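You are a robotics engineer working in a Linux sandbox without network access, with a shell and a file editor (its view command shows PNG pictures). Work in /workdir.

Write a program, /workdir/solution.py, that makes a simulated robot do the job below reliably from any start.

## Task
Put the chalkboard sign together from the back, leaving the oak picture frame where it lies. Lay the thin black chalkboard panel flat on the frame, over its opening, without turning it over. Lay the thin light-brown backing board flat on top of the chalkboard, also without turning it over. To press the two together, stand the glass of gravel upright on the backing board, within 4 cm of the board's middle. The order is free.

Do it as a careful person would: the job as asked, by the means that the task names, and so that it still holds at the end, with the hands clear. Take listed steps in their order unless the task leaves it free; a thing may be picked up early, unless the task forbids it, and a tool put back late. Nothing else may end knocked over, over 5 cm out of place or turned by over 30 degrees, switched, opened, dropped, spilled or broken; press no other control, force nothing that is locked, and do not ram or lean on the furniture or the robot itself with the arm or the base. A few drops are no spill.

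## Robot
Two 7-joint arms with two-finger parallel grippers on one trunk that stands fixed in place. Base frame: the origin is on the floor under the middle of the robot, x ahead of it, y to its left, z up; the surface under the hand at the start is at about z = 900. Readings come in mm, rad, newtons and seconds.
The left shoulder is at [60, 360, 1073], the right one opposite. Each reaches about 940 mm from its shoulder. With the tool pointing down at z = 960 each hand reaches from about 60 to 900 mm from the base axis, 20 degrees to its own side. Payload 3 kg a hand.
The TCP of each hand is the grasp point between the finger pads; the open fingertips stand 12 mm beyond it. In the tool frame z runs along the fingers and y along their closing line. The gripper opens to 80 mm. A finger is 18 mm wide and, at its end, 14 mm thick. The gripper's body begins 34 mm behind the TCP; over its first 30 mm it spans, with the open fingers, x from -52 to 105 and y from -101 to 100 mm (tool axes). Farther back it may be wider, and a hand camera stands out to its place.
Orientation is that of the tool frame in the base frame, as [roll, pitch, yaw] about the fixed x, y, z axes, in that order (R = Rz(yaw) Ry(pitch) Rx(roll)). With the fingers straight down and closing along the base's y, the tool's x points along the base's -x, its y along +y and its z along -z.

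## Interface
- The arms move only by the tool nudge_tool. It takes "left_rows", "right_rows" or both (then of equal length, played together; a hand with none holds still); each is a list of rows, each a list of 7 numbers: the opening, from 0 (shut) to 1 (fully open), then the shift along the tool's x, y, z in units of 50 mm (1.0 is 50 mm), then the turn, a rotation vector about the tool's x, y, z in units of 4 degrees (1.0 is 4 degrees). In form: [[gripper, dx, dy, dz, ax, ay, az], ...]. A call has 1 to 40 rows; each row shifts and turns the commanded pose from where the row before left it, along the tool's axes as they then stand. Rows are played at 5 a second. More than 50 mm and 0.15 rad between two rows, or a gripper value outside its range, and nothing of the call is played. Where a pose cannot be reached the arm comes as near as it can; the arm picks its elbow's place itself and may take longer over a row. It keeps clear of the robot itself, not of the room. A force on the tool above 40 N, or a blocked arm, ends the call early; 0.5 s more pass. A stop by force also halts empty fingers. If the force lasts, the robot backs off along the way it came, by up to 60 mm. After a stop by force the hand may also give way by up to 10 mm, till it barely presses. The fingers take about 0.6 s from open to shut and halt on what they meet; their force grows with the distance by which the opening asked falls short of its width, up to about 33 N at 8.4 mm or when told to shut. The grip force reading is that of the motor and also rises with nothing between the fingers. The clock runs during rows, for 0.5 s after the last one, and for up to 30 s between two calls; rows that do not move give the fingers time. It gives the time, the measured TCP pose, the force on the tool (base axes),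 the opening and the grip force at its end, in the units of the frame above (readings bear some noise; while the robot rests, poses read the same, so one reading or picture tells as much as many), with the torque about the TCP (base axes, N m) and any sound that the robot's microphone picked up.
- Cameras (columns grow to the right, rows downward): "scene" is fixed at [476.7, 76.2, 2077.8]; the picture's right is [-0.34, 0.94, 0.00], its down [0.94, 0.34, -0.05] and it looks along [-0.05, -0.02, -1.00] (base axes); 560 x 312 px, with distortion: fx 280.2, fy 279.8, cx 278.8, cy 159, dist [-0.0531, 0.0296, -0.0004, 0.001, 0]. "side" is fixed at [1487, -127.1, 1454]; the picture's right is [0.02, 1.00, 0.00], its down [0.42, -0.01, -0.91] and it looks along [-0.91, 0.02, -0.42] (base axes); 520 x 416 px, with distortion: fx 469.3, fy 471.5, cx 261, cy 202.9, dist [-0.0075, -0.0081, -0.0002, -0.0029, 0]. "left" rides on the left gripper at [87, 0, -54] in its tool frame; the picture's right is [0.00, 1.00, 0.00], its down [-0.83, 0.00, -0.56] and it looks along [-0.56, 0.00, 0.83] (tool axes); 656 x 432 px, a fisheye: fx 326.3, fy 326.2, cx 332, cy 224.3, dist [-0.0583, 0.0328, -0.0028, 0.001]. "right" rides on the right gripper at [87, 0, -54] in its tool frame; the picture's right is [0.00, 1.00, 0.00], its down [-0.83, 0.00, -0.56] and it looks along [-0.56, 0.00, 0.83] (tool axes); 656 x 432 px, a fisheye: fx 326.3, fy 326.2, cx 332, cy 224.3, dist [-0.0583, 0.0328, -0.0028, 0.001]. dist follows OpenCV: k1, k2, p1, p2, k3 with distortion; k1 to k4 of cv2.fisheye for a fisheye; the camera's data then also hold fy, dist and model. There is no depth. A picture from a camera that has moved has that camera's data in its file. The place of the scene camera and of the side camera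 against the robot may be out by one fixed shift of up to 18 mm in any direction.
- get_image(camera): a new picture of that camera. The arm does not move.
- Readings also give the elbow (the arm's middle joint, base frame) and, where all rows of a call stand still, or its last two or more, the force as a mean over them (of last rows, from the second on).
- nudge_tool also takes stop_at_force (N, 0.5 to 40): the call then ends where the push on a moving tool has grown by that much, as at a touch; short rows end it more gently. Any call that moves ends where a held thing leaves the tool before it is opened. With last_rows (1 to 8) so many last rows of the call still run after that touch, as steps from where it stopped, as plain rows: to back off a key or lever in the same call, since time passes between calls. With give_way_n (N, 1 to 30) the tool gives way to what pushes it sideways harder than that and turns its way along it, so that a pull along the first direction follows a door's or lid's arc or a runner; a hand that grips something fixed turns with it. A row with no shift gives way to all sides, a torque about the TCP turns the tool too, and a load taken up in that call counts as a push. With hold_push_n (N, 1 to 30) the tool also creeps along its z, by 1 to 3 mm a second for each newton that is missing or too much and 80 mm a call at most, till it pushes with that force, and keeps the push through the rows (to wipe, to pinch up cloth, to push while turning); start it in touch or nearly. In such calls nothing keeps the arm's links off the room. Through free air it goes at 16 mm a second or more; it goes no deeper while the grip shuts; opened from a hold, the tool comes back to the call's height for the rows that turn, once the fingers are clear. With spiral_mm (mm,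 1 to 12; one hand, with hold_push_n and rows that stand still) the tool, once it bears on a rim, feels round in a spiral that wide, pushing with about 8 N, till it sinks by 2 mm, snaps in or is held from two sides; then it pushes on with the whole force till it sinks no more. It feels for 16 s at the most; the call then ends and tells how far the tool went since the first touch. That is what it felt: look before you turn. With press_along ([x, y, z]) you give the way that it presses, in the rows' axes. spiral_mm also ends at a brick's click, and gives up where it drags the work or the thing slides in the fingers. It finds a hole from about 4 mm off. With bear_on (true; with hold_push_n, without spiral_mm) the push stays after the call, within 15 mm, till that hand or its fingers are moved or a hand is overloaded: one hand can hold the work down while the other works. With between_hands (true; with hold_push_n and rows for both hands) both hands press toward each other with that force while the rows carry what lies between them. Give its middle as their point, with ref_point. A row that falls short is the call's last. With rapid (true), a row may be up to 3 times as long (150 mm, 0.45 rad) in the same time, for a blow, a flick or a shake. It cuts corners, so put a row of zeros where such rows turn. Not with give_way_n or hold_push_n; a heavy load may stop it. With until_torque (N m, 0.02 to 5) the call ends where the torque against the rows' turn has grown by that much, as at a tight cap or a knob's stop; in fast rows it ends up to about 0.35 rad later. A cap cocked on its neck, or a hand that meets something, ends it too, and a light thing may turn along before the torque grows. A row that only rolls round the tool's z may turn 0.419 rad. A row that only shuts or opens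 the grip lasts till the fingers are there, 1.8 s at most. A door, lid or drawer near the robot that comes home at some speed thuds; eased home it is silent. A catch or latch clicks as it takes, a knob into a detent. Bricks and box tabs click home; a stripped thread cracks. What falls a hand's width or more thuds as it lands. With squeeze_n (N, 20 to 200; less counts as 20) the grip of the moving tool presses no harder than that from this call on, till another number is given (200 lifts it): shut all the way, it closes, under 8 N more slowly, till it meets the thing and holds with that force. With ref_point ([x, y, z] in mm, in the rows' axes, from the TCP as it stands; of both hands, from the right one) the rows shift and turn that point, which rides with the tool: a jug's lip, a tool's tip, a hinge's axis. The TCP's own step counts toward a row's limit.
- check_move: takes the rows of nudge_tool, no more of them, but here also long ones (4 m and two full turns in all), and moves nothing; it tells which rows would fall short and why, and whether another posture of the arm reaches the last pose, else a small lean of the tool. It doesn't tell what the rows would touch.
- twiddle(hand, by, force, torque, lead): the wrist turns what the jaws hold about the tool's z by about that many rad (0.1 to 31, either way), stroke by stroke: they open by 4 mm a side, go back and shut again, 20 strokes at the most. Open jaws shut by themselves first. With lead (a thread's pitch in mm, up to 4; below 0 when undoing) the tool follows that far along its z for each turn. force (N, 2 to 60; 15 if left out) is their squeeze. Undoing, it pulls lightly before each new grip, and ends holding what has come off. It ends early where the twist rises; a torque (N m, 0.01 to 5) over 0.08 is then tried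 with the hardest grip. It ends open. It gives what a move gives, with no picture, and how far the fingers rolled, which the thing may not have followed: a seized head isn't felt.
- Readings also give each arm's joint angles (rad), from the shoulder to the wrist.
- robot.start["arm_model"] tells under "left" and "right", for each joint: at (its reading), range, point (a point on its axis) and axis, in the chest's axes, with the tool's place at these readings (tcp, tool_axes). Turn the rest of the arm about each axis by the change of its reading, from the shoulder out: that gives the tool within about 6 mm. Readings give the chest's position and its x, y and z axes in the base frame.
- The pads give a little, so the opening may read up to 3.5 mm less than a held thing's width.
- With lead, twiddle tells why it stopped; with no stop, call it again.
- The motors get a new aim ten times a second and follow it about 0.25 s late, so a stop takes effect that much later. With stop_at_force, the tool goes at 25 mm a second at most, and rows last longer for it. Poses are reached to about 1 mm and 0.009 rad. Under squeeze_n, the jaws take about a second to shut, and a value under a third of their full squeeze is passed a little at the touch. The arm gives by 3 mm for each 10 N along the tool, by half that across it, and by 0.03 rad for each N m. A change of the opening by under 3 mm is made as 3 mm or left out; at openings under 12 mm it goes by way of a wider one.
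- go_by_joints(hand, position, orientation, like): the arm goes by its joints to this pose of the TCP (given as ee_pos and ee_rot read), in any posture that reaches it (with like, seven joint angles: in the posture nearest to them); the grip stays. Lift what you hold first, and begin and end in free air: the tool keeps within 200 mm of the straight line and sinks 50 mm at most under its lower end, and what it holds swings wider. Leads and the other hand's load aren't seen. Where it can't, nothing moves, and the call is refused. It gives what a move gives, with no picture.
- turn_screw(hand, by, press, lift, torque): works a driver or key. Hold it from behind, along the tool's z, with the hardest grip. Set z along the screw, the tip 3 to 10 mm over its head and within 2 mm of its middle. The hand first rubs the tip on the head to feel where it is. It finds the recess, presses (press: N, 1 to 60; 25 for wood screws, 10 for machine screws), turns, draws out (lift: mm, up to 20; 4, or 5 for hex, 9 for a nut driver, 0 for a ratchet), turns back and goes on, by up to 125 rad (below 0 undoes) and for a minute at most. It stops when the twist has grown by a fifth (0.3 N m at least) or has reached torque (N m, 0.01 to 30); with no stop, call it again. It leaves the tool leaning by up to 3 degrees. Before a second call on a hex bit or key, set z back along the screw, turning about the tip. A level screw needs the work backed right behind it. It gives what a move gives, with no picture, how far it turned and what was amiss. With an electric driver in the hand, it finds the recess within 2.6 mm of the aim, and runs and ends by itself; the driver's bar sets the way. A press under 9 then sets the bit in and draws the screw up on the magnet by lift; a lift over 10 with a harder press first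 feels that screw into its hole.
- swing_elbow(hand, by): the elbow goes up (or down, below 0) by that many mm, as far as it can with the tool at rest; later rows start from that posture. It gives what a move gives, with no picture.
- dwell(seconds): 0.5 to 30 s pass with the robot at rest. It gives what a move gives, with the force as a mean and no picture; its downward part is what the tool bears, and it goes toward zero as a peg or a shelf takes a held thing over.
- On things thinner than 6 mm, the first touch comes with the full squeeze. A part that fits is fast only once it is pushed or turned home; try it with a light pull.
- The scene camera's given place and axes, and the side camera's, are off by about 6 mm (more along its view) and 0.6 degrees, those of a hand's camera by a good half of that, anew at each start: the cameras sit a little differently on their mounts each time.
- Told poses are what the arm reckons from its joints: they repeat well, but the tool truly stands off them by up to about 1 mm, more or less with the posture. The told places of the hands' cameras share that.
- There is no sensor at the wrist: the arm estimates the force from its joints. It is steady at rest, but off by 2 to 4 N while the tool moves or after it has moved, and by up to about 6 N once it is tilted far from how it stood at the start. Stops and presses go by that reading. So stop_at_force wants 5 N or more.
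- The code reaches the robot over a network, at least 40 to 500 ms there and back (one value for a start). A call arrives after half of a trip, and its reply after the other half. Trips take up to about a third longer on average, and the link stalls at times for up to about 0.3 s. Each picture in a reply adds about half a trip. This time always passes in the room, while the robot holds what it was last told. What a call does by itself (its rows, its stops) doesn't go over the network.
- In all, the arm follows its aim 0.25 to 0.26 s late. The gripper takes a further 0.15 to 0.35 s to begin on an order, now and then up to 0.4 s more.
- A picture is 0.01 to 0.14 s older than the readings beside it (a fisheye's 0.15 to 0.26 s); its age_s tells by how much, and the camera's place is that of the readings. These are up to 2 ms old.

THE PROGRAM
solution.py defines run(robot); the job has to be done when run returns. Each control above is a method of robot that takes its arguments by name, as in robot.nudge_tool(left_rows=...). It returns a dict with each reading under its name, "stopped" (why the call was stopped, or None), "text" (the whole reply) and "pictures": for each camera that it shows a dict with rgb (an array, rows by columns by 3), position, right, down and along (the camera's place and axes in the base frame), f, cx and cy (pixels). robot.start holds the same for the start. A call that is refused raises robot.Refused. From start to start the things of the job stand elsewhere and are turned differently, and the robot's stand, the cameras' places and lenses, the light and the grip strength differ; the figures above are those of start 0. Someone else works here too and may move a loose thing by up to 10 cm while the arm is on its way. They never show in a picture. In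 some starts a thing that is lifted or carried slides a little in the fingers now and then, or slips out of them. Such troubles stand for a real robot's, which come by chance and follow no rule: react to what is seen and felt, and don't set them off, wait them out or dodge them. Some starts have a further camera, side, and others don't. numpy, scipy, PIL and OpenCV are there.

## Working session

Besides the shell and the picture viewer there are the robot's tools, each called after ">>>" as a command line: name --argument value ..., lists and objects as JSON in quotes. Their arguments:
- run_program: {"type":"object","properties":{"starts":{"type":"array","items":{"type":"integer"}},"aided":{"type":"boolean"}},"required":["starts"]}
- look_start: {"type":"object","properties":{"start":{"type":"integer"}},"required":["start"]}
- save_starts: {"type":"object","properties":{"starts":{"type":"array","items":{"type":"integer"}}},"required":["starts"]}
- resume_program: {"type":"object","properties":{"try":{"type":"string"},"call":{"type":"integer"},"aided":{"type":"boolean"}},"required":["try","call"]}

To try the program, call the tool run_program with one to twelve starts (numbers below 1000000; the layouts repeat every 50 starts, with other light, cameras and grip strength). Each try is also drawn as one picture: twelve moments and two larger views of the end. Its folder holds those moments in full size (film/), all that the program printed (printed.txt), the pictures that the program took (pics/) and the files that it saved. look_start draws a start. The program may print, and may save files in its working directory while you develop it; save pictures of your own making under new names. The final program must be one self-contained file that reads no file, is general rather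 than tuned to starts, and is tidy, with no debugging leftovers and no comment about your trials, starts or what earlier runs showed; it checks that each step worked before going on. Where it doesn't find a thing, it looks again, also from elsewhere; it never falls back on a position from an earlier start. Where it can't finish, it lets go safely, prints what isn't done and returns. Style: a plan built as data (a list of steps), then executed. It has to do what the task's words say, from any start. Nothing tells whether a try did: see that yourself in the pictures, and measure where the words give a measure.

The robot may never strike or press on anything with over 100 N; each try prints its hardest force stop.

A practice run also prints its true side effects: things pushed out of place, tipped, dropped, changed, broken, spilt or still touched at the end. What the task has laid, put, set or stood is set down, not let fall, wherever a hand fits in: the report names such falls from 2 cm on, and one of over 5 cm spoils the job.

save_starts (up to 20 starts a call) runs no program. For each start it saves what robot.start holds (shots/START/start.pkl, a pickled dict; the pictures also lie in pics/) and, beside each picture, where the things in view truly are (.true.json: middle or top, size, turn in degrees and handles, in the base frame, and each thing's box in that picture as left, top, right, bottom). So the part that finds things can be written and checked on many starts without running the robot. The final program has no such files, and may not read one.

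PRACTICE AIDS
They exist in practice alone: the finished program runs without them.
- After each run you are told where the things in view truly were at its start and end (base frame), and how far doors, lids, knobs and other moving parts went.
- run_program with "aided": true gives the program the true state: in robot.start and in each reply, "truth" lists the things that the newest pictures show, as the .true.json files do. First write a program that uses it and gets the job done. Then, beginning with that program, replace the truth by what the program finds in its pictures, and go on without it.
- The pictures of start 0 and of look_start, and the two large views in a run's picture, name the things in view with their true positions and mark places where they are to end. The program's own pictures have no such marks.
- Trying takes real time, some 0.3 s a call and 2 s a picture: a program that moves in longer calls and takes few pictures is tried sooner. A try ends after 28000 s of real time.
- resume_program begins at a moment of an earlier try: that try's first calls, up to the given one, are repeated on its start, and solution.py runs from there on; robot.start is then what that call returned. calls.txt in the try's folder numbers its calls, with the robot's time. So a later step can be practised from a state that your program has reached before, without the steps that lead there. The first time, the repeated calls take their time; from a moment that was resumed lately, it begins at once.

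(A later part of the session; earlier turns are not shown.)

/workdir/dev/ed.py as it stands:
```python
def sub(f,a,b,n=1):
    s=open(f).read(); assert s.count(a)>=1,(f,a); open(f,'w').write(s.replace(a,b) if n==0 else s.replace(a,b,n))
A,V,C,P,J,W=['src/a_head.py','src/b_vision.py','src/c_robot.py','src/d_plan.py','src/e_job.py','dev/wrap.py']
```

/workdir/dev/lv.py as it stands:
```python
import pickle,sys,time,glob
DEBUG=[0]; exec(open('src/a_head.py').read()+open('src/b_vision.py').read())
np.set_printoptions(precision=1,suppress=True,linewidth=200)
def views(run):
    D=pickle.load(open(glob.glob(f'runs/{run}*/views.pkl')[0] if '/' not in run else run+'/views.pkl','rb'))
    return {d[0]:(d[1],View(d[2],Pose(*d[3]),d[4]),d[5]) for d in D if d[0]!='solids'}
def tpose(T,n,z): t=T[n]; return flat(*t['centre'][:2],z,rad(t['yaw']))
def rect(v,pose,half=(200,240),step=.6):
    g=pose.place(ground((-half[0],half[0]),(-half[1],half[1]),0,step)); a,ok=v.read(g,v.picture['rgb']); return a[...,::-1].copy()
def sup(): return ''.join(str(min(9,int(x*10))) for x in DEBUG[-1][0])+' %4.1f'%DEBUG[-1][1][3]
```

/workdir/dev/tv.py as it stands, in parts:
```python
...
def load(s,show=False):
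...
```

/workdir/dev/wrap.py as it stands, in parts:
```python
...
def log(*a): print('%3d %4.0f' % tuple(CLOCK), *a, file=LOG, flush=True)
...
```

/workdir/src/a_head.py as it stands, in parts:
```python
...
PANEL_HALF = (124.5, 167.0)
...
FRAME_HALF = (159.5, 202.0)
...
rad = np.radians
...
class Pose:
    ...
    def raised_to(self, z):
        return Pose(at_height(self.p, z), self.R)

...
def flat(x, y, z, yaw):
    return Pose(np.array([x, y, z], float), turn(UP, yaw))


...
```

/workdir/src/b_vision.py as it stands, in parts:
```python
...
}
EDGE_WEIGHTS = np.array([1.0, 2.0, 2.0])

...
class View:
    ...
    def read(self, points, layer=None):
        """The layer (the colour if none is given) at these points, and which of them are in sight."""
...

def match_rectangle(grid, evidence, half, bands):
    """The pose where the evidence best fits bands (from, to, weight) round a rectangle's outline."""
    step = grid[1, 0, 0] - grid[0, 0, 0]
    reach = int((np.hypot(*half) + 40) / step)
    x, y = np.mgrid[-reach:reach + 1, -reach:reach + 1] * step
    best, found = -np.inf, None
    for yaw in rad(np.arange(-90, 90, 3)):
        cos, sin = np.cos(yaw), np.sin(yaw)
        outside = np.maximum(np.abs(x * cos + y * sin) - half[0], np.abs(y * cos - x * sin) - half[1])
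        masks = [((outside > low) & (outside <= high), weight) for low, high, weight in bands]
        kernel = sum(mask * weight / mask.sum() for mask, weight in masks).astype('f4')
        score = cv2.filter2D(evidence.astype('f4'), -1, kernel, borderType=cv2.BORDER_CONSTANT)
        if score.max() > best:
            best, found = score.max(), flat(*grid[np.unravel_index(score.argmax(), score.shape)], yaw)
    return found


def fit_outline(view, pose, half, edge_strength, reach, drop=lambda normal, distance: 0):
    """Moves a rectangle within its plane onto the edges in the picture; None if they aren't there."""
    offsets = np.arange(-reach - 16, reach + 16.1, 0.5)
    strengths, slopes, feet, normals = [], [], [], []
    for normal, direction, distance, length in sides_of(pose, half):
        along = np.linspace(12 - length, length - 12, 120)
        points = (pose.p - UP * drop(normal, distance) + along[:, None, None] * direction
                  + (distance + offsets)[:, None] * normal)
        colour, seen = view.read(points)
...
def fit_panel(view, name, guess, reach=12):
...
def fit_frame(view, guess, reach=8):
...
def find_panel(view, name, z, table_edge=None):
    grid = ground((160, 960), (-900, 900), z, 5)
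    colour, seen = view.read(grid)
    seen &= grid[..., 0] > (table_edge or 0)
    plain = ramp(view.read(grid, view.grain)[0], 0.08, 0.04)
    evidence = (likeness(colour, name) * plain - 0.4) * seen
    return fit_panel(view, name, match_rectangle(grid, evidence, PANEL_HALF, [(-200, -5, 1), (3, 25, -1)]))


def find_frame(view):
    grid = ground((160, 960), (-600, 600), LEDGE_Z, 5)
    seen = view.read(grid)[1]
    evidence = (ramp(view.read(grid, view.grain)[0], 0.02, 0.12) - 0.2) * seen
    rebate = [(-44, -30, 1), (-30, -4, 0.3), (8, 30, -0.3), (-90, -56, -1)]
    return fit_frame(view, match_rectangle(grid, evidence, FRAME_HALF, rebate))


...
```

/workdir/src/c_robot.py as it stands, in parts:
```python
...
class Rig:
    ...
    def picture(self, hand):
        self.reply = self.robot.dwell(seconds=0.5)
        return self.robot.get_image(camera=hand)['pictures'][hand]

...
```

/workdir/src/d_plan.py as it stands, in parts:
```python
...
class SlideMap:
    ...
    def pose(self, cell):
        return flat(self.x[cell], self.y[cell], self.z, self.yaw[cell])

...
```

>>> run_program --starts '[51,52,54,55,57,59,60,61,62,63]' --aided true

```text
start 51: the program ran to its end; ended at 363 s after 192 calls; force stops 0; side effects: none; picture: runs/018_start51/film.png
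truly, at the start (base frame, mm): chalkboard panel middle [441.0, 397.0, 901.0], turned -7.0 degrees; oak picture frame middle [452.0, -21.0, 921.0], turned -3.0 degrees; backing board middle [420.0, -400.0, 901.0], turned -180.0 degrees; glass of gravel middle [907.0, -74.0, 950.0], turned -109.0 degrees; cotton rag middle [617.0, -472.0, 907.0], its own corners [[573.0, -385.0, 907.0], [582.0, -588.0, 909.0], [694.0, -560.0, 901.0], [643.0, -358.0, 901.0]], 44% lying open; cordless glue gun middle [743.0, 293.0, 1025.0], turned -14.0 degrees; glue gun trigger middle [721.0, 298.0, 1038.0], slid to -0.0 (shut 0.0, open 14.0); lettering sheet middle [805.0, -462.0, 900.0], its own corners [[669.0, -349.0, 900.0], [662.0, -565.0, 900.0], [941.0, -574.0, 900.0], [948.0, -359.0, 900.0]], 100% lying open; chalk marker middle [639.0, -670.0, 908.0], turned 2.0 degrees; battery pack middle [696.0, 304.0, 923.0], turned -14.0 degrees; masking tape middle [550.0, -695.0, 912.0], turned -70.0 degrees; pencil middle [665.0, -685.0, 904.0], turned 86.0 degrees; marker cap middle [643.0, -723.0, 909.0], turned 2.0 degrees; staple gun lever middle [932.0, -346.0, 911.0], turned to -0.0 degrees (shut 0.0, open 25.0); silk dahlia middle [744.0, -690.0, 921.0], turned -70.0 degrees
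truly, at the end (base frame, mm): chalkboard panel middle [452.0, -20.0, 938.0], turned -3.0 degrees; oak picture frame middle [452.0, -21.0, 921.0], turned -3.0 degrees; backing board middle [452.0, -21.0, 940.0], turned 177.0 degrees; glass of gravel middle [450.0, -21.0, 991.0], turned -108.0 degrees; cordless glue gun middle [743.0, 293.0, 1025.0], turned -14.0 degrees; glue gun trigger middle [721.0, 298.0, 1038.0], slid to -0.0 (shut 0.0, open 14.0); battery pack middle [696.0, 304.0, 923.0], turned -14.0 degrees
truly, parts that move: glue gun trigger slides from 0 (shut) to 14 (open) mm: -0 at the start, -0 to -0 on the way, -0 at the end; staple gun lever turns from 0 (shut) to 25 (open) degrees: -0 at the start, -0 to -0 on the way, -0 at the end; glue gun switch slides from 0 (shut) to 11 (open) mm: 11 at the start, 11 to 11 on the way, 11 at the end
The sign is put together and the glass stands on it.

start 52: the program ran to its end; ended at 379 s after 219 calls; force stops 0; side effects: none; picture: runs/018_start52/film.png
truly, at the start (base frame, mm): chalkboard panel middle [470.0, 460.0, 901.0], turned 0.0 degrees; oak picture frame middle [530.0, 50.0, 921.0], turned 0.0 degrees; backing board middle [470.0, -350.0, 901.0], turned 180.0 degrees; glass of gravel middle [880.0, 205.0, 950.0], turned -108.0 degrees; cordless glue gun middle [793.0, 342.0, 1025.0], turned -14.0 degrees; glue gun trigger middle [771.0, 348.0, 1038.0], slid to -0.0 (shut 0.0, open 14.0); battery pack middle [746.0, 354.0, 923.0], turned -14.0 degrees; cotton rag middle [667.0, -422.0, 907.0], its own corners [[623.0, -335.0, 907.0], [632.0, -538.0, 909.0], [744.0, -510.0, 901.0], [693.0, -308.0, 901.0]], 44% lying open
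truly, at the end (base frame, mm): chalkboard panel middle [531.0, 50.0, 938.0], turned 0.0 degrees; oak picture frame middle [530.0, 50.0, 921.0], turned 0.0 degrees; backing board middle [530.0, 50.0, 940.0], turned 180.0 degrees; glass of gravel middle [531.0, 52.0, 991.0], turned -107.0 degrees; cordless glue gun middle [793.0, 342.0, 1025.0], turned -14.0 degrees; glue gun trigger middle [771.0, 348.0, 1038.0], slid to -0.0 (shut 0.0, open 14.0)
truly, parts that move: glue gun trigger slides from 0 (shut) to 14 (open) mm: -0 at the start, -0 to -0 on the way, -0 at the end; glue gun switch slides from 0 (shut) to 11 (open) mm: 11 at the start, 11 to 11 on the way, 11 at the end
Could not slide the chalkboard to the table's edge: the chalkboard lies elsewhere now
Could not pick up the glass: the glass is not seen where it was
The sign is put together and the glass stands on it.

start 54: the program ran to its end; ended at 375 s after 206 calls; force stops 0; side effects: none; picture: runs/018_start54/film.png
truly, at the start (base frame, mm): chalkboard panel middle [370.0, 410.0, 901.0], turned 0.0 degrees; oak picture frame middle [410.0, 2.0, 921.0], turned 0.0 degrees; backing board middle [370.0, -400.0, 901.0], turned 180.0 degrees; glass of gravel middle [721.0, 81.0, 950.0], turned 149.0 degrees; glue gun trigger middle [671.0, 298.0, 1038.0], slid to -0.0 (shut 0.0, open 14.0); cordless glue gun middle [693.0, 292.0, 1025.0], turned -14.0 degrees; battery pack middle [646.0, 304.0, 923.0], turned -14.0 degrees; cotton rag middle [567.0, -472.0, 907.0], its own corners [[523.0, -385.0, 907.0], [532.0, -588.0, 909.0], [644.0, -560.0, 901.0], [593.0, -358.0, 901.0]], 44% lying open; lettering sheet middle [755.0, -462.0, 900.0], its own corners [[619.0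, -350.0, 900.0], [612.0, -565.0, 900.0], [891.0, -575.0, 900.0], [898.0, -359.0, 900.0]], 100% lying open
truly, at the end (base frame, mm): chalkboard panel middle [410.0, 2.0, 938.0], turned 0.0 degrees; oak picture frame middle [410.0, 2.0, 921.0], turned 0.0 degrees; backing board middle [411.0, 2.0, 940.0], turned -180.0 degrees; glass of gravel middle [411.0, 2.0, 991.0], turned 149.0 degrees; cordless glue gun middle [693.0, 292.0, 1025.0], turned -14.0 degrees; glue gun trigger middle [671.0, 298.0, 1038.0], slid to -0.0 (shut 0.0, open 14.0); battery pack middle [646.0, 304.0, 923.0], turned -14.0 degrees
truly, parts that move: glue gun trigger slides from 0 (shut) to 14 (open) mm: -0 at the start, -0 to -0 on the way, -0 at the end; glue gun switch slides from 0 (shut) to 11 (open) mm: 11 at the start, 11 to 11 on the way, 11 at the end
The sign is put together and the glass stands on it.

start 55: the program ran to its end; ended at 390 s after 207 calls; force stops 0; side effects: none; picture: runs/018_start55/film.png
truly, at the start (base frame, mm): chalkboard panel middle [370.0, 410.0, 901.0], turned 0.0 degrees; oak picture frame middle [390.0, 26.0, 921.0], turned -176.0 degrees; backing board middle [370.0, -400.0, 901.0], turned 180.0 degrees; glass of gravel middle [785.0, -124.0, 950.0], turned 139.0 degrees; cotton rag middle [567.0, -472.0, 907.0], its own corners [[523.0, -385.0, 907.0], [532.0, -588.0, 909.0], [644.0, -560.0, 901.0], [593.0, -358.0, 901.0]], 44% lying open; cordless glue gun middle [693.0, 292.0, 1025.0], turned -14.0 degrees; glue gun trigger middle [671.0, 298.0, 1038.0], slid to -0.0 (shut 0.0, open 14.0); battery pack middle [646.0, 304.0, 923.0], turned -14.0 degrees; lettering sheet middle [755.0, -462.0, 900.0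], its own corners [[619.0, -350.0, 900.0], [612.0, -565.0, 900.0], [891.0, -575.0, 900.0], [898.0, -359.0, 900.0]], 100% lying open; chalk marker middle [589.0, -670.0, 908.0], turned 2.0 degrees; masking tape middle [500.0, -695.0, 912.0], turned -70.0 degrees
truly, at the end (base frame, mm): chalkboard panel middle [390.0, 26.0, 938.0], turned 4.0 degrees; oak picture frame middle [390.0, 26.0, 921.0], turned -176.0 degrees; backing board middle [390.0, 25.0, 940.0], turned -176.0 degrees; glass of gravel middle [392.0, 26.0, 991.0], turned 140.0 degrees; cordless glue gun middle [693.0, 292.0, 1025.0], turned -14.0 degrees; glue gun trigger middle [671.0, 298.0, 1038.0], slid to -0.0 (shut 0.0, open 14.0); battery pack middle [646.0, 304.0, 923.0], turned -14.0 degrees
truly, parts that move: glue gun trigger slides from 0 (shut) to 14 (open) mm: -0 at the start, -0 to -0 on the way, -0 at the end; glue gun switch slides from 0 (shut) to 11 (open) mm: 11 at the start, 11 to 11 on the way, 11 at the end; staple gun lever turns from 0 (shut) to 25 (open) degrees: -0 at the start, -0 to -0 on the way, -0 at the end
Could not slide the chalkboard to the table's edge: the chalkboard lies elsewhere now
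The sign is put together and the glass stands on it.

start 57: the program ran to its end; ended at 342 s after 183 calls; force stops 0; side effects: none; picture: runs/018_start57/film.png
truly, at the start (base frame, mm): chalkboard panel middle [520.0, 410.0, 901.0], turned 0.0 degrees; oak picture frame middle [562.0, -17.0, 921.0], turned 0.0 degrees; backing board middle [520.0, -400.0, 901.0], turned -180.0 degrees; glass of gravel middle [920.0, -217.0, 950.0], turned 26.0 degrees; cordless glue gun middle [843.0, 293.0, 1025.0], turned -14.0 degrees; glue gun trigger middle [821.0, 298.0, 1038.0], slid to -0.0 (shut 0.0, open 14.0); glue gun switch middle [804.0, 329.0, 1088.0], slid to 11.0 (shut 0.0, open 11.0); battery pack middle [796.0, 304.0, 923.0], turned -14.0 degrees; cotton rag middle [717.0, -472.0, 907.0], its own corners [[673.0, -385.0, 907.0], [682.0, -588.0, 909.0], [794.0, -560.0, 901.0], [743.0, -358.0, 901.0]], 44% lying open
truly, at the end (base frame, mm): chalkboard panel middle [563.0, -17.0, 938.0], turned 0.0 degrees; oak picture frame middle [562.0, -17.0, 921.0], turned -1.0 degrees; backing board middle [563.0, -17.0, 940.0], turned 180.0 degrees; glass of gravel middle [564.0, -15.0, 991.0], turned 28.0 degrees; glue gun switch middle [804.0, 329.0, 1088.0], slid to 11.0 (shut 0.0, open 11.0); cordless glue gun middle [843.0, 293.0, 1025.0], turned -14.0 degrees; glue gun trigger middle [821.0, 298.0, 1038.0], slid to -0.0 (shut 0.0, open 14.0)
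truly, parts that move: glue gun trigger slides from 0 (shut) to 14 (open) mm: -0 at the start, -0 to -0 on the way, -0 at the end; glue gun switch slides from 0 (shut) to 11 (open) mm: 11 at the start, 11 to 11 on the way, 11 at the end; staple gun lever turns from 0 (shut) to 25 (open) degrees: -0 at the start, -0 to -0 on the way, -0 at the end
The sign is put together and the glass stands on it.

start 59: the program ran to its end; ended at 304 s after 176 calls; force stops 0; side effects: none; picture: runs/018_start59/film.png
truly, at the start (base frame, mm): chalkboard panel middle [470.0, 410.0, 901.0], turned 0.0 degrees; oak picture frame middle [530.0, 0.0, 921.0], turned 0.0 degrees; backing board middle [470.0, -400.0, 901.0], turned -180.0 degrees; glass of gravel middle [865.0, -12.0, 950.0], turned 128.0 degrees; cordless glue gun middle [793.0, 293.0, 1025.0], turned -14.0 degrees; glue gun trigger middle [771.0, 298.0, 1038.0], slid to -0.0 (shut 0.0, open 14.0); cotton rag middle [667.0, -472.0, 907.0], its own corners [[623.0, -385.0, 907.0], [632.0, -588.0, 909.0], [744.0, -560.0, 901.0], [693.0, -358.0, 901.0]], 44% lying open; battery pack middle [746.0, 304.0, 923.0], turned -14.0 degrees
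truly, at the end (base frame, mm): chalkboard panel middle [530.0, 0.0, 938.0], turned 0.0 degrees; oak picture frame middle [530.0, 0.0, 921.0], turned 0.0 degrees; backing board middle [531.0, 0.0, 940.0], turned -180.0 degrees; glass of gravel middle [535.0, 3.0, 991.0], turned 128.0 degrees; cordless glue gun middle [793.0, 293.0, 1025.0], turned -14.0 degrees; glue gun trigger middle [771.0, 298.0, 1038.0], slid to -0.0 (shut 0.0, open 14.0)
truly, parts that move: glue gun trigger slides from 0 (shut) to 14 (open) mm: -0 at the start, -0 to -0 on the way, -0 at the end; glue gun switch slides from 0 (shut) to 11 (open) mm: 11 at the start, 11 to 11 on the way, 11 at the end; staple gun lever turns from 0 (shut) to 25 (open) degrees: -0 at the start, -0 to -0 on the way, -0 at the end
The sign is put together and the glass stands on it.

start 60: the program crashed; ended at 1762 s after 1612 calls; force stops 0; side effects: backing is still touched; picture: runs/018_start60/film.png
truly, at the start (base frame, mm): chalkboard panel middle [420.0, 447.0, 901.0], turned -180.0 degrees; oak picture frame middle [480.0, 0.0, 921.0], turned 0.0 degrees; backing board middle [420.0, -400.0, 901.0], turned 180.0 degrees; glass of gravel middle [857.0, 17.0, 950.0], turned 87.0 degrees; cordless glue gun middle [743.0, 292.0, 1025.0], turned -14.0 degrees; glue gun trigger middle [721.0, 298.0, 1038.0], slid to -0.0 (shut 0.0, open 14.0); battery pack middle [696.0, 304.0, 923.0], turned -14.0 degrees; cotton rag middle [617.0, -472.0, 907.0], its own corners [[573.0, -385.0, 907.0], [582.0, -588.0, 909.0], [694.0, -560.0, 901.0], [643.0, -358.0, 901.0]], 44% lying open; lettering sheet middle [805.0, -462.0, 900.0], its own corners [[669.0, -350.0, 900.0], [662.0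, -565.0, 900.0], [941.0, -575.0, 900.0], [948.0, -359.0, 900.0]], 100% lying open; staple gun lever middle [932.0, -346.0, 911.0], turned to -0.0 degrees (shut 0.0, open 25.0); chalk marker middle [639.0, -670.0, 908.0], turned 2.0 degrees
truly, at the end (base frame, mm): chalkboard panel middle [481.0, 0.0, 938.0], turned -180.0 degrees; oak picture frame middle [480.0, -1.0, 921.0], turned 0.0 degrees; backing board middle [338.0, -447.0, 1059.0], turned 147.0 degrees; glass of gravel middle [857.0, 17.0, 950.0], turned 87.0 degrees; berry sprig middle [392.0, -751.0, 912.0], turned -20.0 degrees; masking tape middle [550.0, -695.0, 912.0], turned -70.0 degrees; cordless glue gun middle [743.0, 292.0, 1025.0], turned -14.0 degrees; glue gun trigger middle [721.0, 298.0, 1038.0], slid to -0.0 (shut 0.0, open 14.0); cotton rag middle [617.0, -472.0, 907.0], its own corners [[573.0, -385.0, 907.0], [582.0, -588.0, 909.0], [694.0, -560.0, 901.0], [643.0, -358.0, 901.0]], 44% lying open; chalk marker middle [639.0, -670.0, 908.0], turned 2.0 degrees; marker cap middle [642.0, -723.0, 909.0], turned 2.0 degrees
truly, parts that move: glue gun trigger slides from 0 (shut) to 14 (open) mm: -0 at the start, -0 to -0 on the way, -0 at the end; staple gun lever turns from 0 (shut) to 25 (open) degrees: -0 at the start, -0 to -0 on the way, -0 at the end; glue gun switch slides from 0 (shut) to 11 (open) mm: 11 at the start, 11 to 11 on the way, 11 at the end
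.p - last.p)[:2]) > 40 else None
           ~~~~~~~~~~~~~~~~~~^^^^^^
  File "solution.py", line 1631, in g
    r = f(s, *a, **k)
  File "solution.py", line 1157, in locate_rebate
    for view in self.frame_views(hand):
                ~~~~~~~~~~~~~~~~^^^^^^
  File "solution.py", line 1147, in frame_views
    for view in self.views(hand, frame.p, places):
                ~~~~~~~~~~^^^^^^^^^^^^^^^^^^^^^^^
  File "solution.py", line 1114, in views
    view = self.view(hand)
  File "solution.py", line 1631, in g
    r = f(s, *a, **k)
  File "solution.py", line 1093, in view
    return View(picture or self.rig.picture(hand), self.mounts[hand], self.casts[hand])
                           ~~~~~~~~~~~~~~~~^^^^^^
  File "solution.py", line 569, in picture
    return self.robot.get_image(camera=hand)['pictures'][hand]
           ~~~~~~~~~~~~~~~~~~~~^^^^^^^^^^^^^
  File "solution.py", line 1615, in call
    rep = getattr(s.r, n)(**k); CLOCK[0] += 1; CLOCK[1] = rep.get('time', CLOCK[1])
           ~~~~~~~~~~~~^^
                                                                                                                                 ~~~~~~~~~~^^^^^^^^^^^^^^^
    im = _open_core(fp, filename, prefix, formats)
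    im = factory(fp, filename)
    self._open()
    ~~~~~~~~~~^^
    self.png: PngStream | None = PngStream(self.fp)
                                 ~~~~~~~~~^^^^^^^^^
    super().__init__(fp)
    ~~~~~~~~~~~~~~~~^^^^
RecursionError: maximum recursion depth exceeded

start 61: the program ran to its end; ended at 351 s after 181 calls; force stops 0; side effects: none; picture: runs/018_start61/film.png
truly, at the start (base frame, mm): chalkboard panel middle [472.0, 400.0, 901.0], turned 1.0 degrees; oak picture frame middle [480.0, 0.0, 921.0], turned 0.0 degrees; backing board middle [420.0, -400.0, 901.0], turned 180.0 degrees; glass of gravel middle [903.0, -19.0, 950.0], turned 82.0 degrees; cordless glue gun middle [743.0, 292.0, 1025.0], turned -14.0 degrees; glue gun trigger middle [721.0, 298.0, 1038.0], slid to -0.0 (shut 0.0, open 14.0); battery pack middle [696.0, 304.0, 923.0], turned -14.0 degrees; cotton rag middle [617.0, -472.0, 907.0], its own corners [[573.0, -385.0, 907.0], [582.0, -588.0, 909.0], [694.0, -560.0, 901.0], [643.0, -358.0, 901.0]], 44% lying open; lettering sheet middle [805.0, -462.0, 900.0], its own corners [[669.0, -350.0, 900.0], [662.0, -565.0, 900.0], [941.0, -575.0, 900.0], [948.0, -359.0, 900.0]], 100% lying open
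truly, at the end (base frame, mm): chalkboard panel middle [480.0, 0.0, 938.0], turned 0.0 degrees; oak picture frame middle [480.0, 0.0, 921.0], turned 0.0 degrees; backing board middle [480.0, 0.0, 940.0], turned -180.0 degrees; glass of gravel middle [479.0, 0.0, 991.0], turned 82.0 degrees; cordless glue gun middle [743.0, 292.0, 1025.0], turned -14.0 degrees; glue gun trigger middle [721.0, 298.0, 1038.0], slid to -0.0 (shut 0.0, open 14.0); battery pack middle [696.0, 304.0, 923.0], turned -14.0 degrees
truly, parts that move: glue gun trigger slides from 0 (shut) to 14 (open) mm: -0 at the start, -0 to -0 on the way, -0 at the end; glue gun switch slides from 0 (shut) to 11 (open) mm: 11 at the start, 11 to 11 on the way, 11 at the end; staple gun lever turns from 0 (shut) to 25 (open) degrees: -0 at the start, -0 to -0 on the way, -0 at the end
The sign is put together and the glass stands on it.

start 62: the program ran to its end; ended at 342 s after 181 calls; force stops 0; side effects: none; picture: runs/018_start62/film.png
truly, at the start (base frame, mm): chalkboard panel middle [420.0, 410.0, 901.0], turned 0.0 degrees; oak picture frame middle [480.0, 0.0, 921.0], turned 0.0 degrees; backing board middle [420.0, -400.0, 901.0], turned -180.0 degrees; glass of gravel middle [727.0, -105.0, 950.0], turned -167.0 degrees; cordless glue gun middle [743.0, 293.0, 1025.0], turned -14.0 degrees; glue gun trigger middle [721.0, 298.0, 1038.0], slid to -0.0 (shut 0.0, open 14.0); battery pack middle [696.0, 304.0, 923.0], turned -14.0 degrees; cotton rag middle [617.0, -472.0, 907.0], its own corners [[573.0, -385.0, 907.0], [582.0, -588.0, 909.0], [694.0, -560.0, 901.0], [643.0, -358.0, 901.0]], 44% lying open
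truly, at the end (base frame, mm): chalkboard panel middle [480.0, 1.0, 938.0], turned 0.0 degrees; oak picture frame middle [480.0, 0.0, 921.0], turned 0.0 degrees; backing board middle [481.0, 0.0, 940.0], turned -180.0 degrees; glass of gravel middle [481.0, 0.0, 991.0], turned -166.0 degrees; cordless glue gun middle [743.0, 293.0, 1025.0], turned -14.0 degrees; glue gun trigger middle [721.0, 298.0, 1038.0], slid to -0.0 (shut 0.0, open 14.0); battery pack middle [696.0, 304.0, 923.0], turned -14.0 degrees
truly, parts that move: glue gun trigger slides from 0 (shut) to 14 (open) mm: -0 at the start, -0 to -0 on the way, -0 at the end; glue gun switch slides from 0 (shut) to 11 (open) mm: 11 at the start, 11 to 11 on the way, 11 at the end; staple gun lever turns from 0 (shut) to 25 (open) degrees: -0 at the start, -0 to -0 on the way, -0 at the end
The sign is put together and the glass stands on it.

start 63: the program ran to its end; ended at 450 s after 208 calls; force stops 0; side effects: none; picture: runs/018_start63/film.png
truly, at the start (base frame, mm): chalkboard panel middle [420.0, 410.0, 901.0], turned 0.0 degrees; oak picture frame middle [466.0, 0.0, 921.0], turned 2.0 degrees; backing board middle [420.0, -400.0, 901.0], turned -180.0 degrees; glass of gravel middle [929.0, -68.0, 950.0], turned -89.0 degrees; glue gun trigger middle [721.0, 298.0, 1038.0], slid to -0.0 (shut 0.0, open 14.0); cordless glue gun middle [743.0, 293.0, 1025.0], turned -14.0 degrees; battery pack middle [696.0, 304.0, 923.0], turned -14.0 degrees; cotton rag middle [617.0, -472.0, 907.0], its own corners [[573.0, -385.0, 907.0], [582.0, -588.0, 909.0], [694.0, -560.0, 901.0], [643.0, -358.0, 901.0]], 44% lying open; chalk marker middle [639.0, -670.0, 908.0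], turned 2.0 degrees; masking tape middle [550.0, -695.0, 912.0], turned -70.0 degrees; lettering sheet middle [805.0, -462.0, 900.0], its own corners [[669.0, -349.0, 900.0], [662.0, -565.0, 900.0], [941.0, -574.0, 900.0], [948.0, -359.0, 900.0]], 100% lying open
truly, at the end (base frame, mm): chalkboard panel middle [466.0, 1.0, 938.0], turned 2.0 degrees; oak picture frame middle [466.0, 0.0, 921.0], turned 2.0 degrees; backing board middle [466.0, 0.0, 940.0], turned -178.0 degrees; glass of gravel middle [463.0, 5.0, 991.0], turned -85.0 degrees; cordless glue gun middle [743.0, 293.0, 1025.0], turned -14.0 degrees; glue gun trigger middle [721.0, 298.0, 1038.0], slid to -0.0 (shut 0.0, open 14.0); battery pack middle [696.0, 304.0, 923.0], turned -14.0 degrees
truly, parts that move: glue gun trigger slides from 0 (shut) to 14 (open) mm: -0 at the start, -0 to -0 on the way, -0 at the end; glue gun switch slides from 0 (shut) to 11 (open) mm: 11 at the start, 11 to 11 on the way, 11 at the end; staple gun lever turns from 0 (shut) to 25 (open) degrees: -0 at the start, -0 to -0 on the way, -0 at the end
Could not slide the chalkboard to the table's edge: the chalkboard lies elsewhere now
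Could not slide the chalkboard to the table's edge: the left hand has no free way to press on the panel
The sign is put together and the glass stands on it.
```

```bash
cd /workdir; grep -E "SETBACK|stopped|holds False|CHANGED" runs/018_*/log.txt | cut -c1-220; grep -h -A1 "holds True" runs/018_*/log.txt | grep "hold " | cut -c1-110
```

```text
runs/018_start52/log.txt: 34   47 SETBACK the chalkboard lies elsewhere now {'glue': 60, 'reach': 24}
runs/018_start52/log.txt:199  344 SETBACK the glass is not seen where it was {'reach': 35, 'glue': 55}
runs/018_start55/log.txt: 34   52 SETBACK the chalkboard lies elsewhere now {}
runs/018_start60/log.txt:1611 1761 SETBACK maximum recursion depth exceeded {}
runs/018_start63/log.txt: 34   60 SETBACK the chalkboard lies elsewhere now {'glue': 30, 'reach': 12}
runs/018_start63/log.txt: 56  110 SETBACK the left hand has no free way to press on the panel {'reach': 300}
 65  119  hold 6.2 9099 err [ 0.7 -0.5] 0.0 | z 1060.0 tilt 0 || expected err [-1.3 -4.1] -0.6 |
136  256  hold 0.8 9991 err [ 0.2 -0.3] -0.3 | z 1059.0 tilt 0 || expected err [0.5 0.3] -0.3 | z
 66  109  hold 9.3 9389 err [-1.  -4.1] 0.4 | z 1061.0 tilt 1 || expected err [-2.4  3.8] 0.7 | 
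138  236  hold 11.5 9994 err [3.8 5.3] 0.2 | z 1060.0 tilt 0 || expected err [-2.4 -1.7] -0.4 |
 66  113  hold 8.8 3596 err [ 1.8 -1.8] -0.5 | z 1061.0 tilt 0 || expected err [-2.4  3.5] 0.1 | 
138  247  hold 8.6 9992 err [1.8 4.8] 0.6 | z 1060.0 tilt 0 || expected err [-0.2 -1.4] 0.0 | 
 66  115  hold 3.2 8397 err [-0.9 -3.2] 0.2 | z 1060.0 tilt 0 || expected err [-0.2 -0.3] 0.3 | 
146  272  hold 4.9 9994 err [1.4 0.5] 0.2 | z 1060.0 tilt 0 || expected err [-2.1 -0. ] 0.6 | 
 57  100  hold 3.4 9399 err [-0.1 -1.1] -0.1 | z 1060.0 tilt 0 || expected err [-0.1  0.6] 0.3 | 
129  235  hold 3.3 9995 err [1.  3.2] 0.6 | z 1059.0 tilt 0 || expected err [-0.9  0.7] 0.6 | 
 57   95  hold 4.9 8399 err [-1.3 -0.8] 0.4 | z 1059.0 tilt 0 || expected err [-0.   3.3] 0.6 | 
122  209  hold 4.2 9994 err [2.7 2.9] 0.3 | z 1058.0 tilt 0 || expected err [-0.5  1.5] 0.1 | 
 74  140  hold 38.6 9403 err [ -4.1 -13.8] -2.3 | z 1052.0 tilt 3 || expected err [-4.2 13.7] 0.8 | 
145  272  hold 7.0 9992 err [1.2 4.5] -0.5 | z 1059.0 tilt 0 || expected err [ 1.4 -1.2] -0.8 |
 57  106  hold 4.4 8189 err [ 0.6 -2.5] 0.1 | z 1058.0 tilt 0 || expected err [0.9 0.5] 0.5 | z 
128  247  hold 4.8 9993 err [1.8 0.2] 0.2 | z 1059.0 tilt 0 || expected err [ 2.1 -1.9] -0.5 |
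 57  102  hold 4.6 8499 err [ 1.2 -1.3] 0.1 | z 1058.0 tilt 0 || expected err [-1.4 -1.6] -0.5 |
121  226  hold 2.3 9991 err [-0.3 -0.7] -0.4 | z 1060.0 tilt 0 || expected err [1. 1.] -0.5 | z 1
 79  163  hold 4.6 9498 err [-0.2 -0.1] -0.5 | z 1059.0 tilt 0 || expected err [-3.3  0.1] -0.9 |
143  300  hold 7.9 9991 err [0.7 4.9] -0.2 | z 1059.0 tilt 0 || expected err [ 0.1 -0.7] -0.8 |
```

```bash
cd /workdir; sed -n '5,60p' runs/018_start60/log.txt | cut -c1-125 | head -58 | grep -v -E "confirm|holds"; echo; sed -n '6,24p' runs/018_start63/log.txt | cut -c1-125; echo; sed -n '/pick up the glass/,$p' runs/018_start52/log.txt | cut -c1-125; du -sh runs/018_start60
```

```text
 26   41  edge 302.0 glass [856.5  15.5 900. ] err [-0.5 -1.5] -87.0 | z 950.0 tilt 0 frame err [ 0.9 -0.5] 0.1 | z 921.0 til
 26   41 slide the chalkboard to the table's edge
 29   44  panel [419.8 448.2] 0.2 err [-0.2  1.2] 0.2 | z 901.0 tilt 0
 30   47  drag to [352. 448.] 0.2
 32   56  touch 15.3 w 79.9 
 39   66  panel [387.7 448.3] -1.5 err [-0.3  1.3] 0.5 | z 901.0 tilt 0
 39   66  drag to [352. 448.] -1.5
 41   74  touch 15.4 w 79.9 
 48   84  panel [374.5 448.7] -1.0 err [-0.5  1.7] -0.0 | z 901.0 tilt 0
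 48   84  turn to [340. 448.] 26.0 by 109.5 45
 53   98  pinched 109.5 45 2.2 36.4
 56  104  turn to [340. 448.] 32.0 by 10 15
 61  116  pinched 10 15 2.2 36.3
 64  121 pick up the chalkboard
 69  133  pinched 0 0 2.2 35.6
 74  140  hold 38.6 9403 err [ -4.1 -13.8] -2.3 | z 1052.0 tilt 3 || expected err [-4.2 13.7] 0.8 | 
 74  140 lay the chalkboard on the frame
 77  144  frame right [480.4  -0.5] 0.1 8659 err [ 0.4 -0.5] 0.1 | z 921.0 tilt 0
 82  152  hold 22.2 1980 err [-24.1 -10.6] 0.8 | z 1000.0 tilt 21 || expected err [ -3.5 -15.2] 1.1 
 85  156  hold 27.2 9700 err [-4.1 -2.8] -1.0 | z 994.0 tilt 19 || expected err [-13.3  -2.1] 4.0 
 88  159  hold 9.8 9500 err [-4.8 -5.1] -1.2 | z 992.0 tilt 19 || expected err [-0.9 -3.4] 0.3 | 
 91  162  hold 5.8 9600 err [-4.1 -4.5] -1.0 | z 993.0 tilt 19 || expected err [-1.7 -4.9] -0.1 |
 96  174  touch 17.3 w 0.0 None
101  185 seat the chalkboard in the rebate
105  192  panel [481.4   1.7] 0.1 err [0.4 0.7] 0.1 | z 941.0 tilt 1
108  200  touch 18.3 w 79.9 ('seat', array([1. , 2.2]), -0.02)
113  208  panel [482.   -0.4] 0.2 err [ 1.  -0.4] 0.2 | z 938.0 tilt 0
114  212  seated ('seat', array([1.6, 0.1]), 0.06) err [-0.6 -0.5] 0.1 | z 938.0 tilt 0
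114  212 slide the backing board to the table's edge
117  214  panel [ 420.  -400.1] 0.0 err [-0.  -0.1] 0.0 | z 901.0 tilt 0
118  218  drag to [ 352. -448.] 0.0
120  225  touch 15.1 w 79.9 
127  236  panel [ 352.8 -446.7] -0.1 err [0.8 0.3] -0.1 | z 901.0 tilt 0
127  236  turn to [ 340. -448.] -33.1 by -109.5 -15
132  248  pinched -109.5 -15 1.7 35.5
135  255 pick up the backing board
140  265  pinched 0 0 1.7 36.2
145  272  hold 7.0 9992 err [1.2 4.5] -0.5 | z 1059.0 tilt 0 || expected err [ 1.4 -1.2] -0.8 |
145  272 lay the backing board on the frame
1611 1761 SETBACK maximum recursion depth exceeded {}
1611 1761 cpu 158

 26   43 slide the chalkboard to the table's edge
 29   47  panel [418.  411.8] -0.0 err [-2.   1.8] -0.0 | z 901.0 tilt 0
 30   50  drag to [352. 440.] -0.0
 32   58  touch 15.3 w 80.0 
 34   60 SETBACK the chalkboard lies elsewhere now {'glue': 30, 'reach': 12}
 36   64 slide the chalkboard to the table's edge
 39   68  panel [457.8 489.8] -0.1 err [-1.2  1.8] -0.1 | z 901.0 tilt 0
 39   68  drag to [352. 488.] -0.1
 41   77  touch 15.3 w 80.0 
 43   78  confirm 2.4 5199 err [-1.2  1.8] -0.1 | z 901.0 tilt 0
 48   89  panel [390.4 488.3] -0.7 err [-2.6  1.3] 0.3 | z 901.0 tilt 0
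 48   89  turn to [358. 488.] 14.3 by -152.0 -15
 51   98  confirm 2.6 9399 err [-2.6  1.3] 0.3 | z 901.0 tilt 0
 53  104  pinched -152.0 -15 2.3 26.8
 56  110  drag to [352. 488.] 17.3
 56  110 SETBACK the left hand has no free way to press on the panel {'reach': 300}
 58  116 slide the chalkboard to the table's edge
 61  124  panel [358.8 488.3] 14.0 err [-2.2  1.3] -0.0 | z 901.0 tilt 0
 61  124  turn to [340. 488.] 32.0 by 90 0

193  336 pick up the glass
196  339  glass left [883.  206.5 900. ] 0.63 0.39 err [3.  1.5] -72.0 | z 950.0 tilt 0
199  344 SETBACK the glass is not seen where it was {'reach': 35, 'glue': 55}
199  344 pick up the glass
202  347  glass left [883.  206.5 900. ] 0.61 0.39 err [3.  1.5] -72.0 | z 950.0 tilt 0
205  351  rim (array([6.5, 3. ]), 0.31)
208  360 stand the glass on the backing board
215  374 check the sign
218  377  glass left [532.5  54.5 941. ] 0.51 0.16 err [1.5 2.5] -73.0 | z 991.0 tilt 0
219  379 cpu 25
621M	runs/018_start60
```

```bash
cd /workdir; python3 - <<'EOF'
import pickle
D=pickle.load(open('runs/018_start60/views.pkl','rb')); D=[d for d in D if d[0]=='solids' or d[0]<165]; pickle.dump(D,open('runs/018_start60/views.pkl','wb'))
EOF
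cd runs/018_start60/pics; ls | awk -F_ '$1+0>230' | xargs rm -f; cd /workdir; cat > dev/t1.py <<'EOF'
exec(open('dev/lv.py').read())
V=views('runs/018_start60'); ims=[]
for k in sorted(V):
    if k>145:
        h,v,T=V[k]; f=tpose(T,'oak picture frame',937); a=find_frame(v); s=sup(); b=fit_frame(v,f); s2=sup()
        r=a or b; c=r and fit_panel(v,'chalkboard',r.pose.raised_to(939),reach=14)
        print(k,v.camera.p,a and (a.pose.p,np.degrees(a.pose.yaw)),s,b and b.pose.p,s2,c and c.pose.p,sup()); ims.append(v.picture['rgb'][...,::-1])
cv2.imwrite('v/a.png',cv2.resize(np.vstack([np.hstack(ims[:2]),np.hstack([V[k][1].picture['rgb'][...,::-1] for k in (74,82)])]),None,fx=.8,fy=.8,interpolation=cv2.INTER_AREA))
EOF
python3 dev/t1.py; python3 - <<'EOF'
import glob,re,numpy as np
for f in sorted(glob.glob('/workdir/runs/01[5-8]*/log.txt')):
    out=[];p=g=None
    for l in open(f):
        m=re.search(r'(panel|drag to|turn to) \[ *(\S+) +(\S+?) *\]',l)
        if 'SETBACK' in l: g=None
        if not m: continue
        q=np.array([float(m[2]),float(m[3])])
        if m[1]=='drag to': g=q; continue
        if g is not None and m[1]=='panel': out.append('%s%.0f'%('CB'[int(q[1]<0)],100*(q-p)@(g-p)/((g-p)@(g-p)))); g=None
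        p=q
    print(f[-10:-8],*out,end=' | ')
EOF
```

```text
148 [ 481.8   49.2 1383.8] (array([438.2, -42.4, 921. ]), np.float64(-90.04296029602332)) 7900 -0.1 [479.9   0.7 921. ] 9098  0.7 [437.4 -39.  939. ] 7900  0.1
151 [ 437.6   11.8 1383.4] (array([478.7,   1.5, 921. ]), np.float64(-0.07978997222998957)) 9089  1.7 [478.8   1.5 921. ] 9089  1.6 [481.4   1.8 939. ] 9999 -1.3
154 [ 482.6   51.3 1383.5] (array([438.7, -43. , 921. ]), np.float64(-90.08584331316173)) 7900 -0.1 [480.3   0.2 921. ] 9099  0.7 [437.6 -39.  939. ] 7900  0.3
157 [ 438.4   12.1 1383.6] (array([478.6,   1.7, 921. ]), np.float64(-0.061796906360955944)) 9089  1.9 [478.6   1.7 921. ] 9089  1.9 [481.3   1.9 939. ] 9999 -1.2
160 [ 482.4   51.2 1383.3] (array([437.9, -42.6, 921. ]), np.float64(-90.05558732499934)) 7900  0.0 [479.7   0.4 921. ] 9099  0.7 [437.4 -39.3 939. ] 7900 -0.1
163 [ 438.4   10.9 1383.8] (array([478.9,   1.7, 921. ]), np.float64(-0.0640550145245214)) 9099  1.7 [478.8   1.7 921. ] 9099  1.7 [481.6   1.9 939. ] 9999 -1.2
50 C55 B95 | 56 C94 B98 | 65 C95 B98 | 71 C92 B99 | 58 C98 B98 | 65 C100 B98 | 66 C89 B98 | 70 C95 B96 | 73 C96 B97 | 76 C96 B98 | 77 C96 B96 | 79 C94 B97 | 51 C84 B98 | 52 C96 B95 | 54 C-14 C88 B97 | 55 C99 B95 | 57 C94 B97 | 59 C96 B97 | 60 C47 C37 B98 | 61 C87 B98 | 62 C73 B98 | 63 C64 B98 | 
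```

View /workdir/v/a.png

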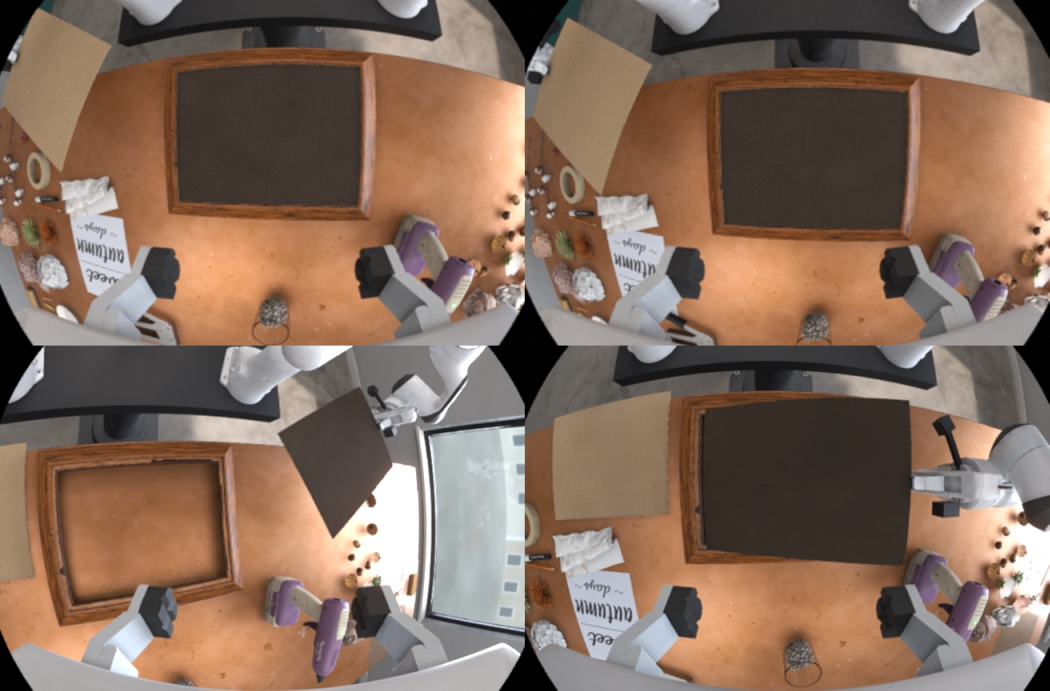

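```bash
cd /workdir; sed -n '6,16p' runs/018_start54/log.txt | cut -c1-125; rm -rf src_old; cp -r src src_old; python3 - <<'EOF'
exec(open('dev/ed.py').read())
s=open(V).read(); a=s.index('def match_rectangle('); b=s.index('def fit_outline(')
s=s[:a]+'''def best_of(sightings, least=0):
    """The sighting with the most of its outline seen, if more than `least` of the 120 points are; else None."""
    return max((one for one in sightings if one and len(one.edge) > least), key=lambda one: len(one.edge), default=None)


def match_rectangle(grid, evidence, half, bands):
    """The likeliest poses, for different turns, at which the evidence fits bands (from, to, weight) round an outline."""
    step = grid[1, 0, 0] - grid[0, 0, 0]
    reach = int((np.hypot(*half) + 40) / step)
    x, y = np.mgrid[-reach:reach + 1, -reach:reach + 1] * step
    scores, poses = [], []
    for yaw in rad(np.arange(-90, 90, 3)):
        cos, sin = np.cos(yaw), np.sin(yaw)
        outside = np.maximum(np.abs(x * cos + y * sin) - half[0], np.abs(y * cos - x * sin) - half[1])
        masks = [((outside > low) & (outside <= high), weight) for low, high, weight in bands]
        kernel = sum(mask * weight / mask.sum() for mask, weight in masks).astype('f4')
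        score = cv2.filter2D(evidence.astype('f4'), -1, kernel, borderType=cv2.BORDER_CONSTANT)
        scores.append(score.max())
        poses.append(flat(*grid[np.unravel_index(score.argmax(), score.shape)], yaw))
    peaks = maximum_filter(scores, 5, mode='wrap') == scores
    return [poses[k] for k in np.argsort(scores)[::-1] if peaks[k]][:4]


'''+s[b:]
open(V,'w').write(s)
sub(V,'''    return fit_panel(view, name, match_rectangle(grid, evidence, PANEL_HALF, [(-200, -5, 1), (3, 25, -1)]))''',
'''    guesses = match_rectangle(grid, evidence, PANEL_HALF, [(-200, -5, 1), (3, 25, -1)])
    return best_of((fit_panel(view, name, guess) for guess in guesses), TWO_SIDES)''')
sub(V,'''    return fit_frame(view, match_rectangle(grid, evidence, FRAME_HALF, rebate))''','''    return best_of(fit_frame(view, guess) for guess in match_rectangle(grid, evidence, FRAME_HALF, rebate))''')
sub(V,'''EDGE_WEIGHTS = ''','''TWO_SIDES = 60              # points of an outline; one corner alone fits a rectangle turned the wrong way as well
EDGE_WEIGHTS = ''')
EOF
cat > dev/t2.py <<'EOF'
exec(open('dev/lv.py').read())
import re
for r in sys.argv[1:]:
    V=views(r); out=[]; T0={}
    for k in sorted(V): 
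        for n,t in V[k][2].items(): T0.setdefault(n,t)
    f=tpose(T0,'oak picture frame',937)
    def e(s,t): 
        if not s: return '-'
        d=np.linalg.norm((s.pose.p-t.p)[:2]); return '%d%s'%(len(s.edge),'' if d<6 else '!%.0f'%d)
    out+=['F']+[e(find_frame(V[k][1]),f) for k in sorted(V) if k<0 or 19<k<23]
    out.append('f')
    for l in open(r+'/log.txt'):
        m=re.match(r'\s*(\d+)\s+\d+\s+frame ',l)
        if m and int(m[1]) in V: out.append(e(find_frame(V[int(m[1])][1]),f))
    out.append('P')
    for k in sorted(V):
        if k<19:
            h,v,T=V[k]; n='chalkboard' if h=='left' else 'backing board'
            out.append(e(find_panel(v,n,902),tpose(T0,n+' panel'*(h=='left'),0)))
    print(r[-2:],*out,flush=True)
EOF
(python3 dev/t2.py runs/018_start{51,52,54,55,57} > v/s1.txt 2>&1 & python3 dev/t2.py runs/018_start{59,60,61,62,63} > v/s2.txt 2>&1; wait); cat v/s1.txt v/s2.txt | cut -c1-330
```

```text
 26   37 slide the chalkboard to the table's edge
 29   40  panel [367.3 413.5] 0.1 err [-2.7  3.5] 0.1 | z 901.0 tilt 0
 30   42  drag to [300. 448.] 0.1
 32   49  touch 15.2 w 80.0 
 34   50  confirm None 9190 err [-69.7  34.5] 1.1 | z 901.0 tilt 0
 39   59  panel [378.6 411.9] -0.5 err [-1.4  1.9] 0.5 | z 901.0 tilt 0
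 39   59  drag to [300. 448.] -0.5
 41   66  touch 15.2 w 80.0 
 43   67  confirm 4.2 6099 err [-1.4  1.9] 0.5 | z 901.0 tilt 0
 48   76  panel [309.7 443.4] -0.1 err [-1.3  1.4] -0.1 | z 901.0 tilt 0
 48   76  turn to [288. 440.] 32.9 by 109.5 30
51 F 77 93!9 47 42!50 f 84 85 85 P 120 120 115 118 97 111
52 F 70!11 75 50!10 43 f 81 83 82 P 120 119 89!9 116!8 107 115
54 F 74!7 80!11 - - f 82 85 88 P 78 120 - 79 114 113
55 F 82 86 - - f 81 82 77 P 116 120 90 115 116 116!6
57 F 67 71 53 50 f 84 86 83 P 120 120 84 114 98 117
59 F 91!6 67 55!8 43 f 90 88 83 P 120 120 81!51 115 102!7 115
60 F 86!8 87 50!7 - f 89 86 P 120 120 91 116 118 116
61 F 72 82 42 - f 90 88 79 P 120 120 119 115 108 116
62 F 76 80 50 43!50 f 81 84 87 P 120 120 119 117 116 115
63 F 79 86 48!7 - f 86 86 85 P 120 120 94 117 115 117
```

```bash
cd /workdir; sed -n 1,8p runs/018_start59/log.txt | cut -c1-150;  sed -n 1,4p runs/018_start54/log.txt | cut -c1-150; cat > dev/t1.py <<'EOF'
exec(open('dev/lv.py').read())
ims=[]
for r,i in (('59',2),('54',2),('54',0)):
    V=views('runs/018_start'+r); k=sorted(V)[i]; h,v,T=V[k]; del DEBUG[1:]; s=find_panel(v,'chalkboard',902); print(r,k,T.get('chalkboard panel',{}).get('centre'),s and s.pose.p,[(d[0],d[1][3]) for d in DEBUG[1:]]); ims.append(v.picture['rgb'][...,::-1])
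h,v,T=views('runs/018_start54')[34]; ims.append(v.picture['rgb'][...,::-1]); del DEBUG[1:]; s=find_panel(v,'chalkboard',902,260); print(s and s.pose.p,[(d[0],d[1][3]) for d in DEBUG[1:]],T['chalkboard panel']['centre'])
cv2.imwrite('v/a.png',cv2.resize(np.vstack([np.hstack(ims[:2]),np.hstack(ims[2:])]),None,fx=.8,fy=.8,interpolation=cv2.INTER_AREA))
EOF
python3 dev/t1.py
```

```text
  0    0 find the things on the table
 11   15  mount left [-1.  -1.6 -6.6] [ 0.1 -0.1 -0.1]
 17   26  mount right [ 2.3 -0.7 -5.8] [-0.1  0.1  0.1]
 26   36  frame right [529.    0.6] 0.1 8758 err [-1.   0.6] 0.1 | z 921.0 tilt 0
 26   36  edge 352.0 glass [863.5 -13.  900. ] err [-1.5 -1. ] 52.0 | z 950.0 tilt 0 frame err [-1.   0.6] 0.1 | z 921.0 tilt 0
 26   36 slide the chalkboard to the table's edge
 29   39  panel [470.9 412. ] 0.1 err [0.9 2. ] 0.1 | z 901.0 tilt 0
 30   41  drag to [402. 448.] 0.1
  0    0 find the things on the table
 11   14  mount left [ 1.4  0.7 -3.6] [-0.4 -0.2  0. ]
 17   24  mount right [-0.3 -0.5  9.7] [0.1 0.4 0.1]
 26   37  frame right [409.5   1.5] 0.1 8759 err [-0.5 -0.5] 0.1 | z 921.0 tilt 0
59 8 [470.0, 410.0, 901.0] [426.7 383.  902. ] [(array([1., 1., 0., 0.]), np.float64(-0.054)), (array([0.7, 1. , 0. , 1. ]), np.float64(1.151)), (array([0.1, 0. , 0. , 0.1]), np.float64(-0.083))]
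54 8 [370.0, 410.0, 901.0] None [(array([1., 1., 0., 0.]), np.float64(-0.075)), (array([0.7, 0. , 0. , 0. ]), np.float64(-0.022)), (array([0. , 0.1, 0.1, 0.1]), np.float64(0.033)), (array([0. , 0.2, 0.1, 0.1]), np.float64(-0.14))]
54 -2 [370.0, 410.0, 901.0] [368.4 411.7 902. ] [(array([1. , 0. , 0.6, 1. ]), np.float64(-1.503)), (array([0.7, 0. , 0. , 0.8]), np.float64(0.142)), (array([0. , 0.1, 0.1, 0. ]), np.float64(-0.639)), (array([0.1, 0. , 0. , 0.1]), np.float64(-0.256))]
None [(array([0.9, 0.1, 0.9, 0.1]), np.float64(-2.321)), (array([0.7, 0. , 0. , 0. ]), np.float64(0.271)), (array([0.1, 0. , 0.1, 0.1]), np.float64(-0.4))] [437.0, 379.0, 901.0]
```

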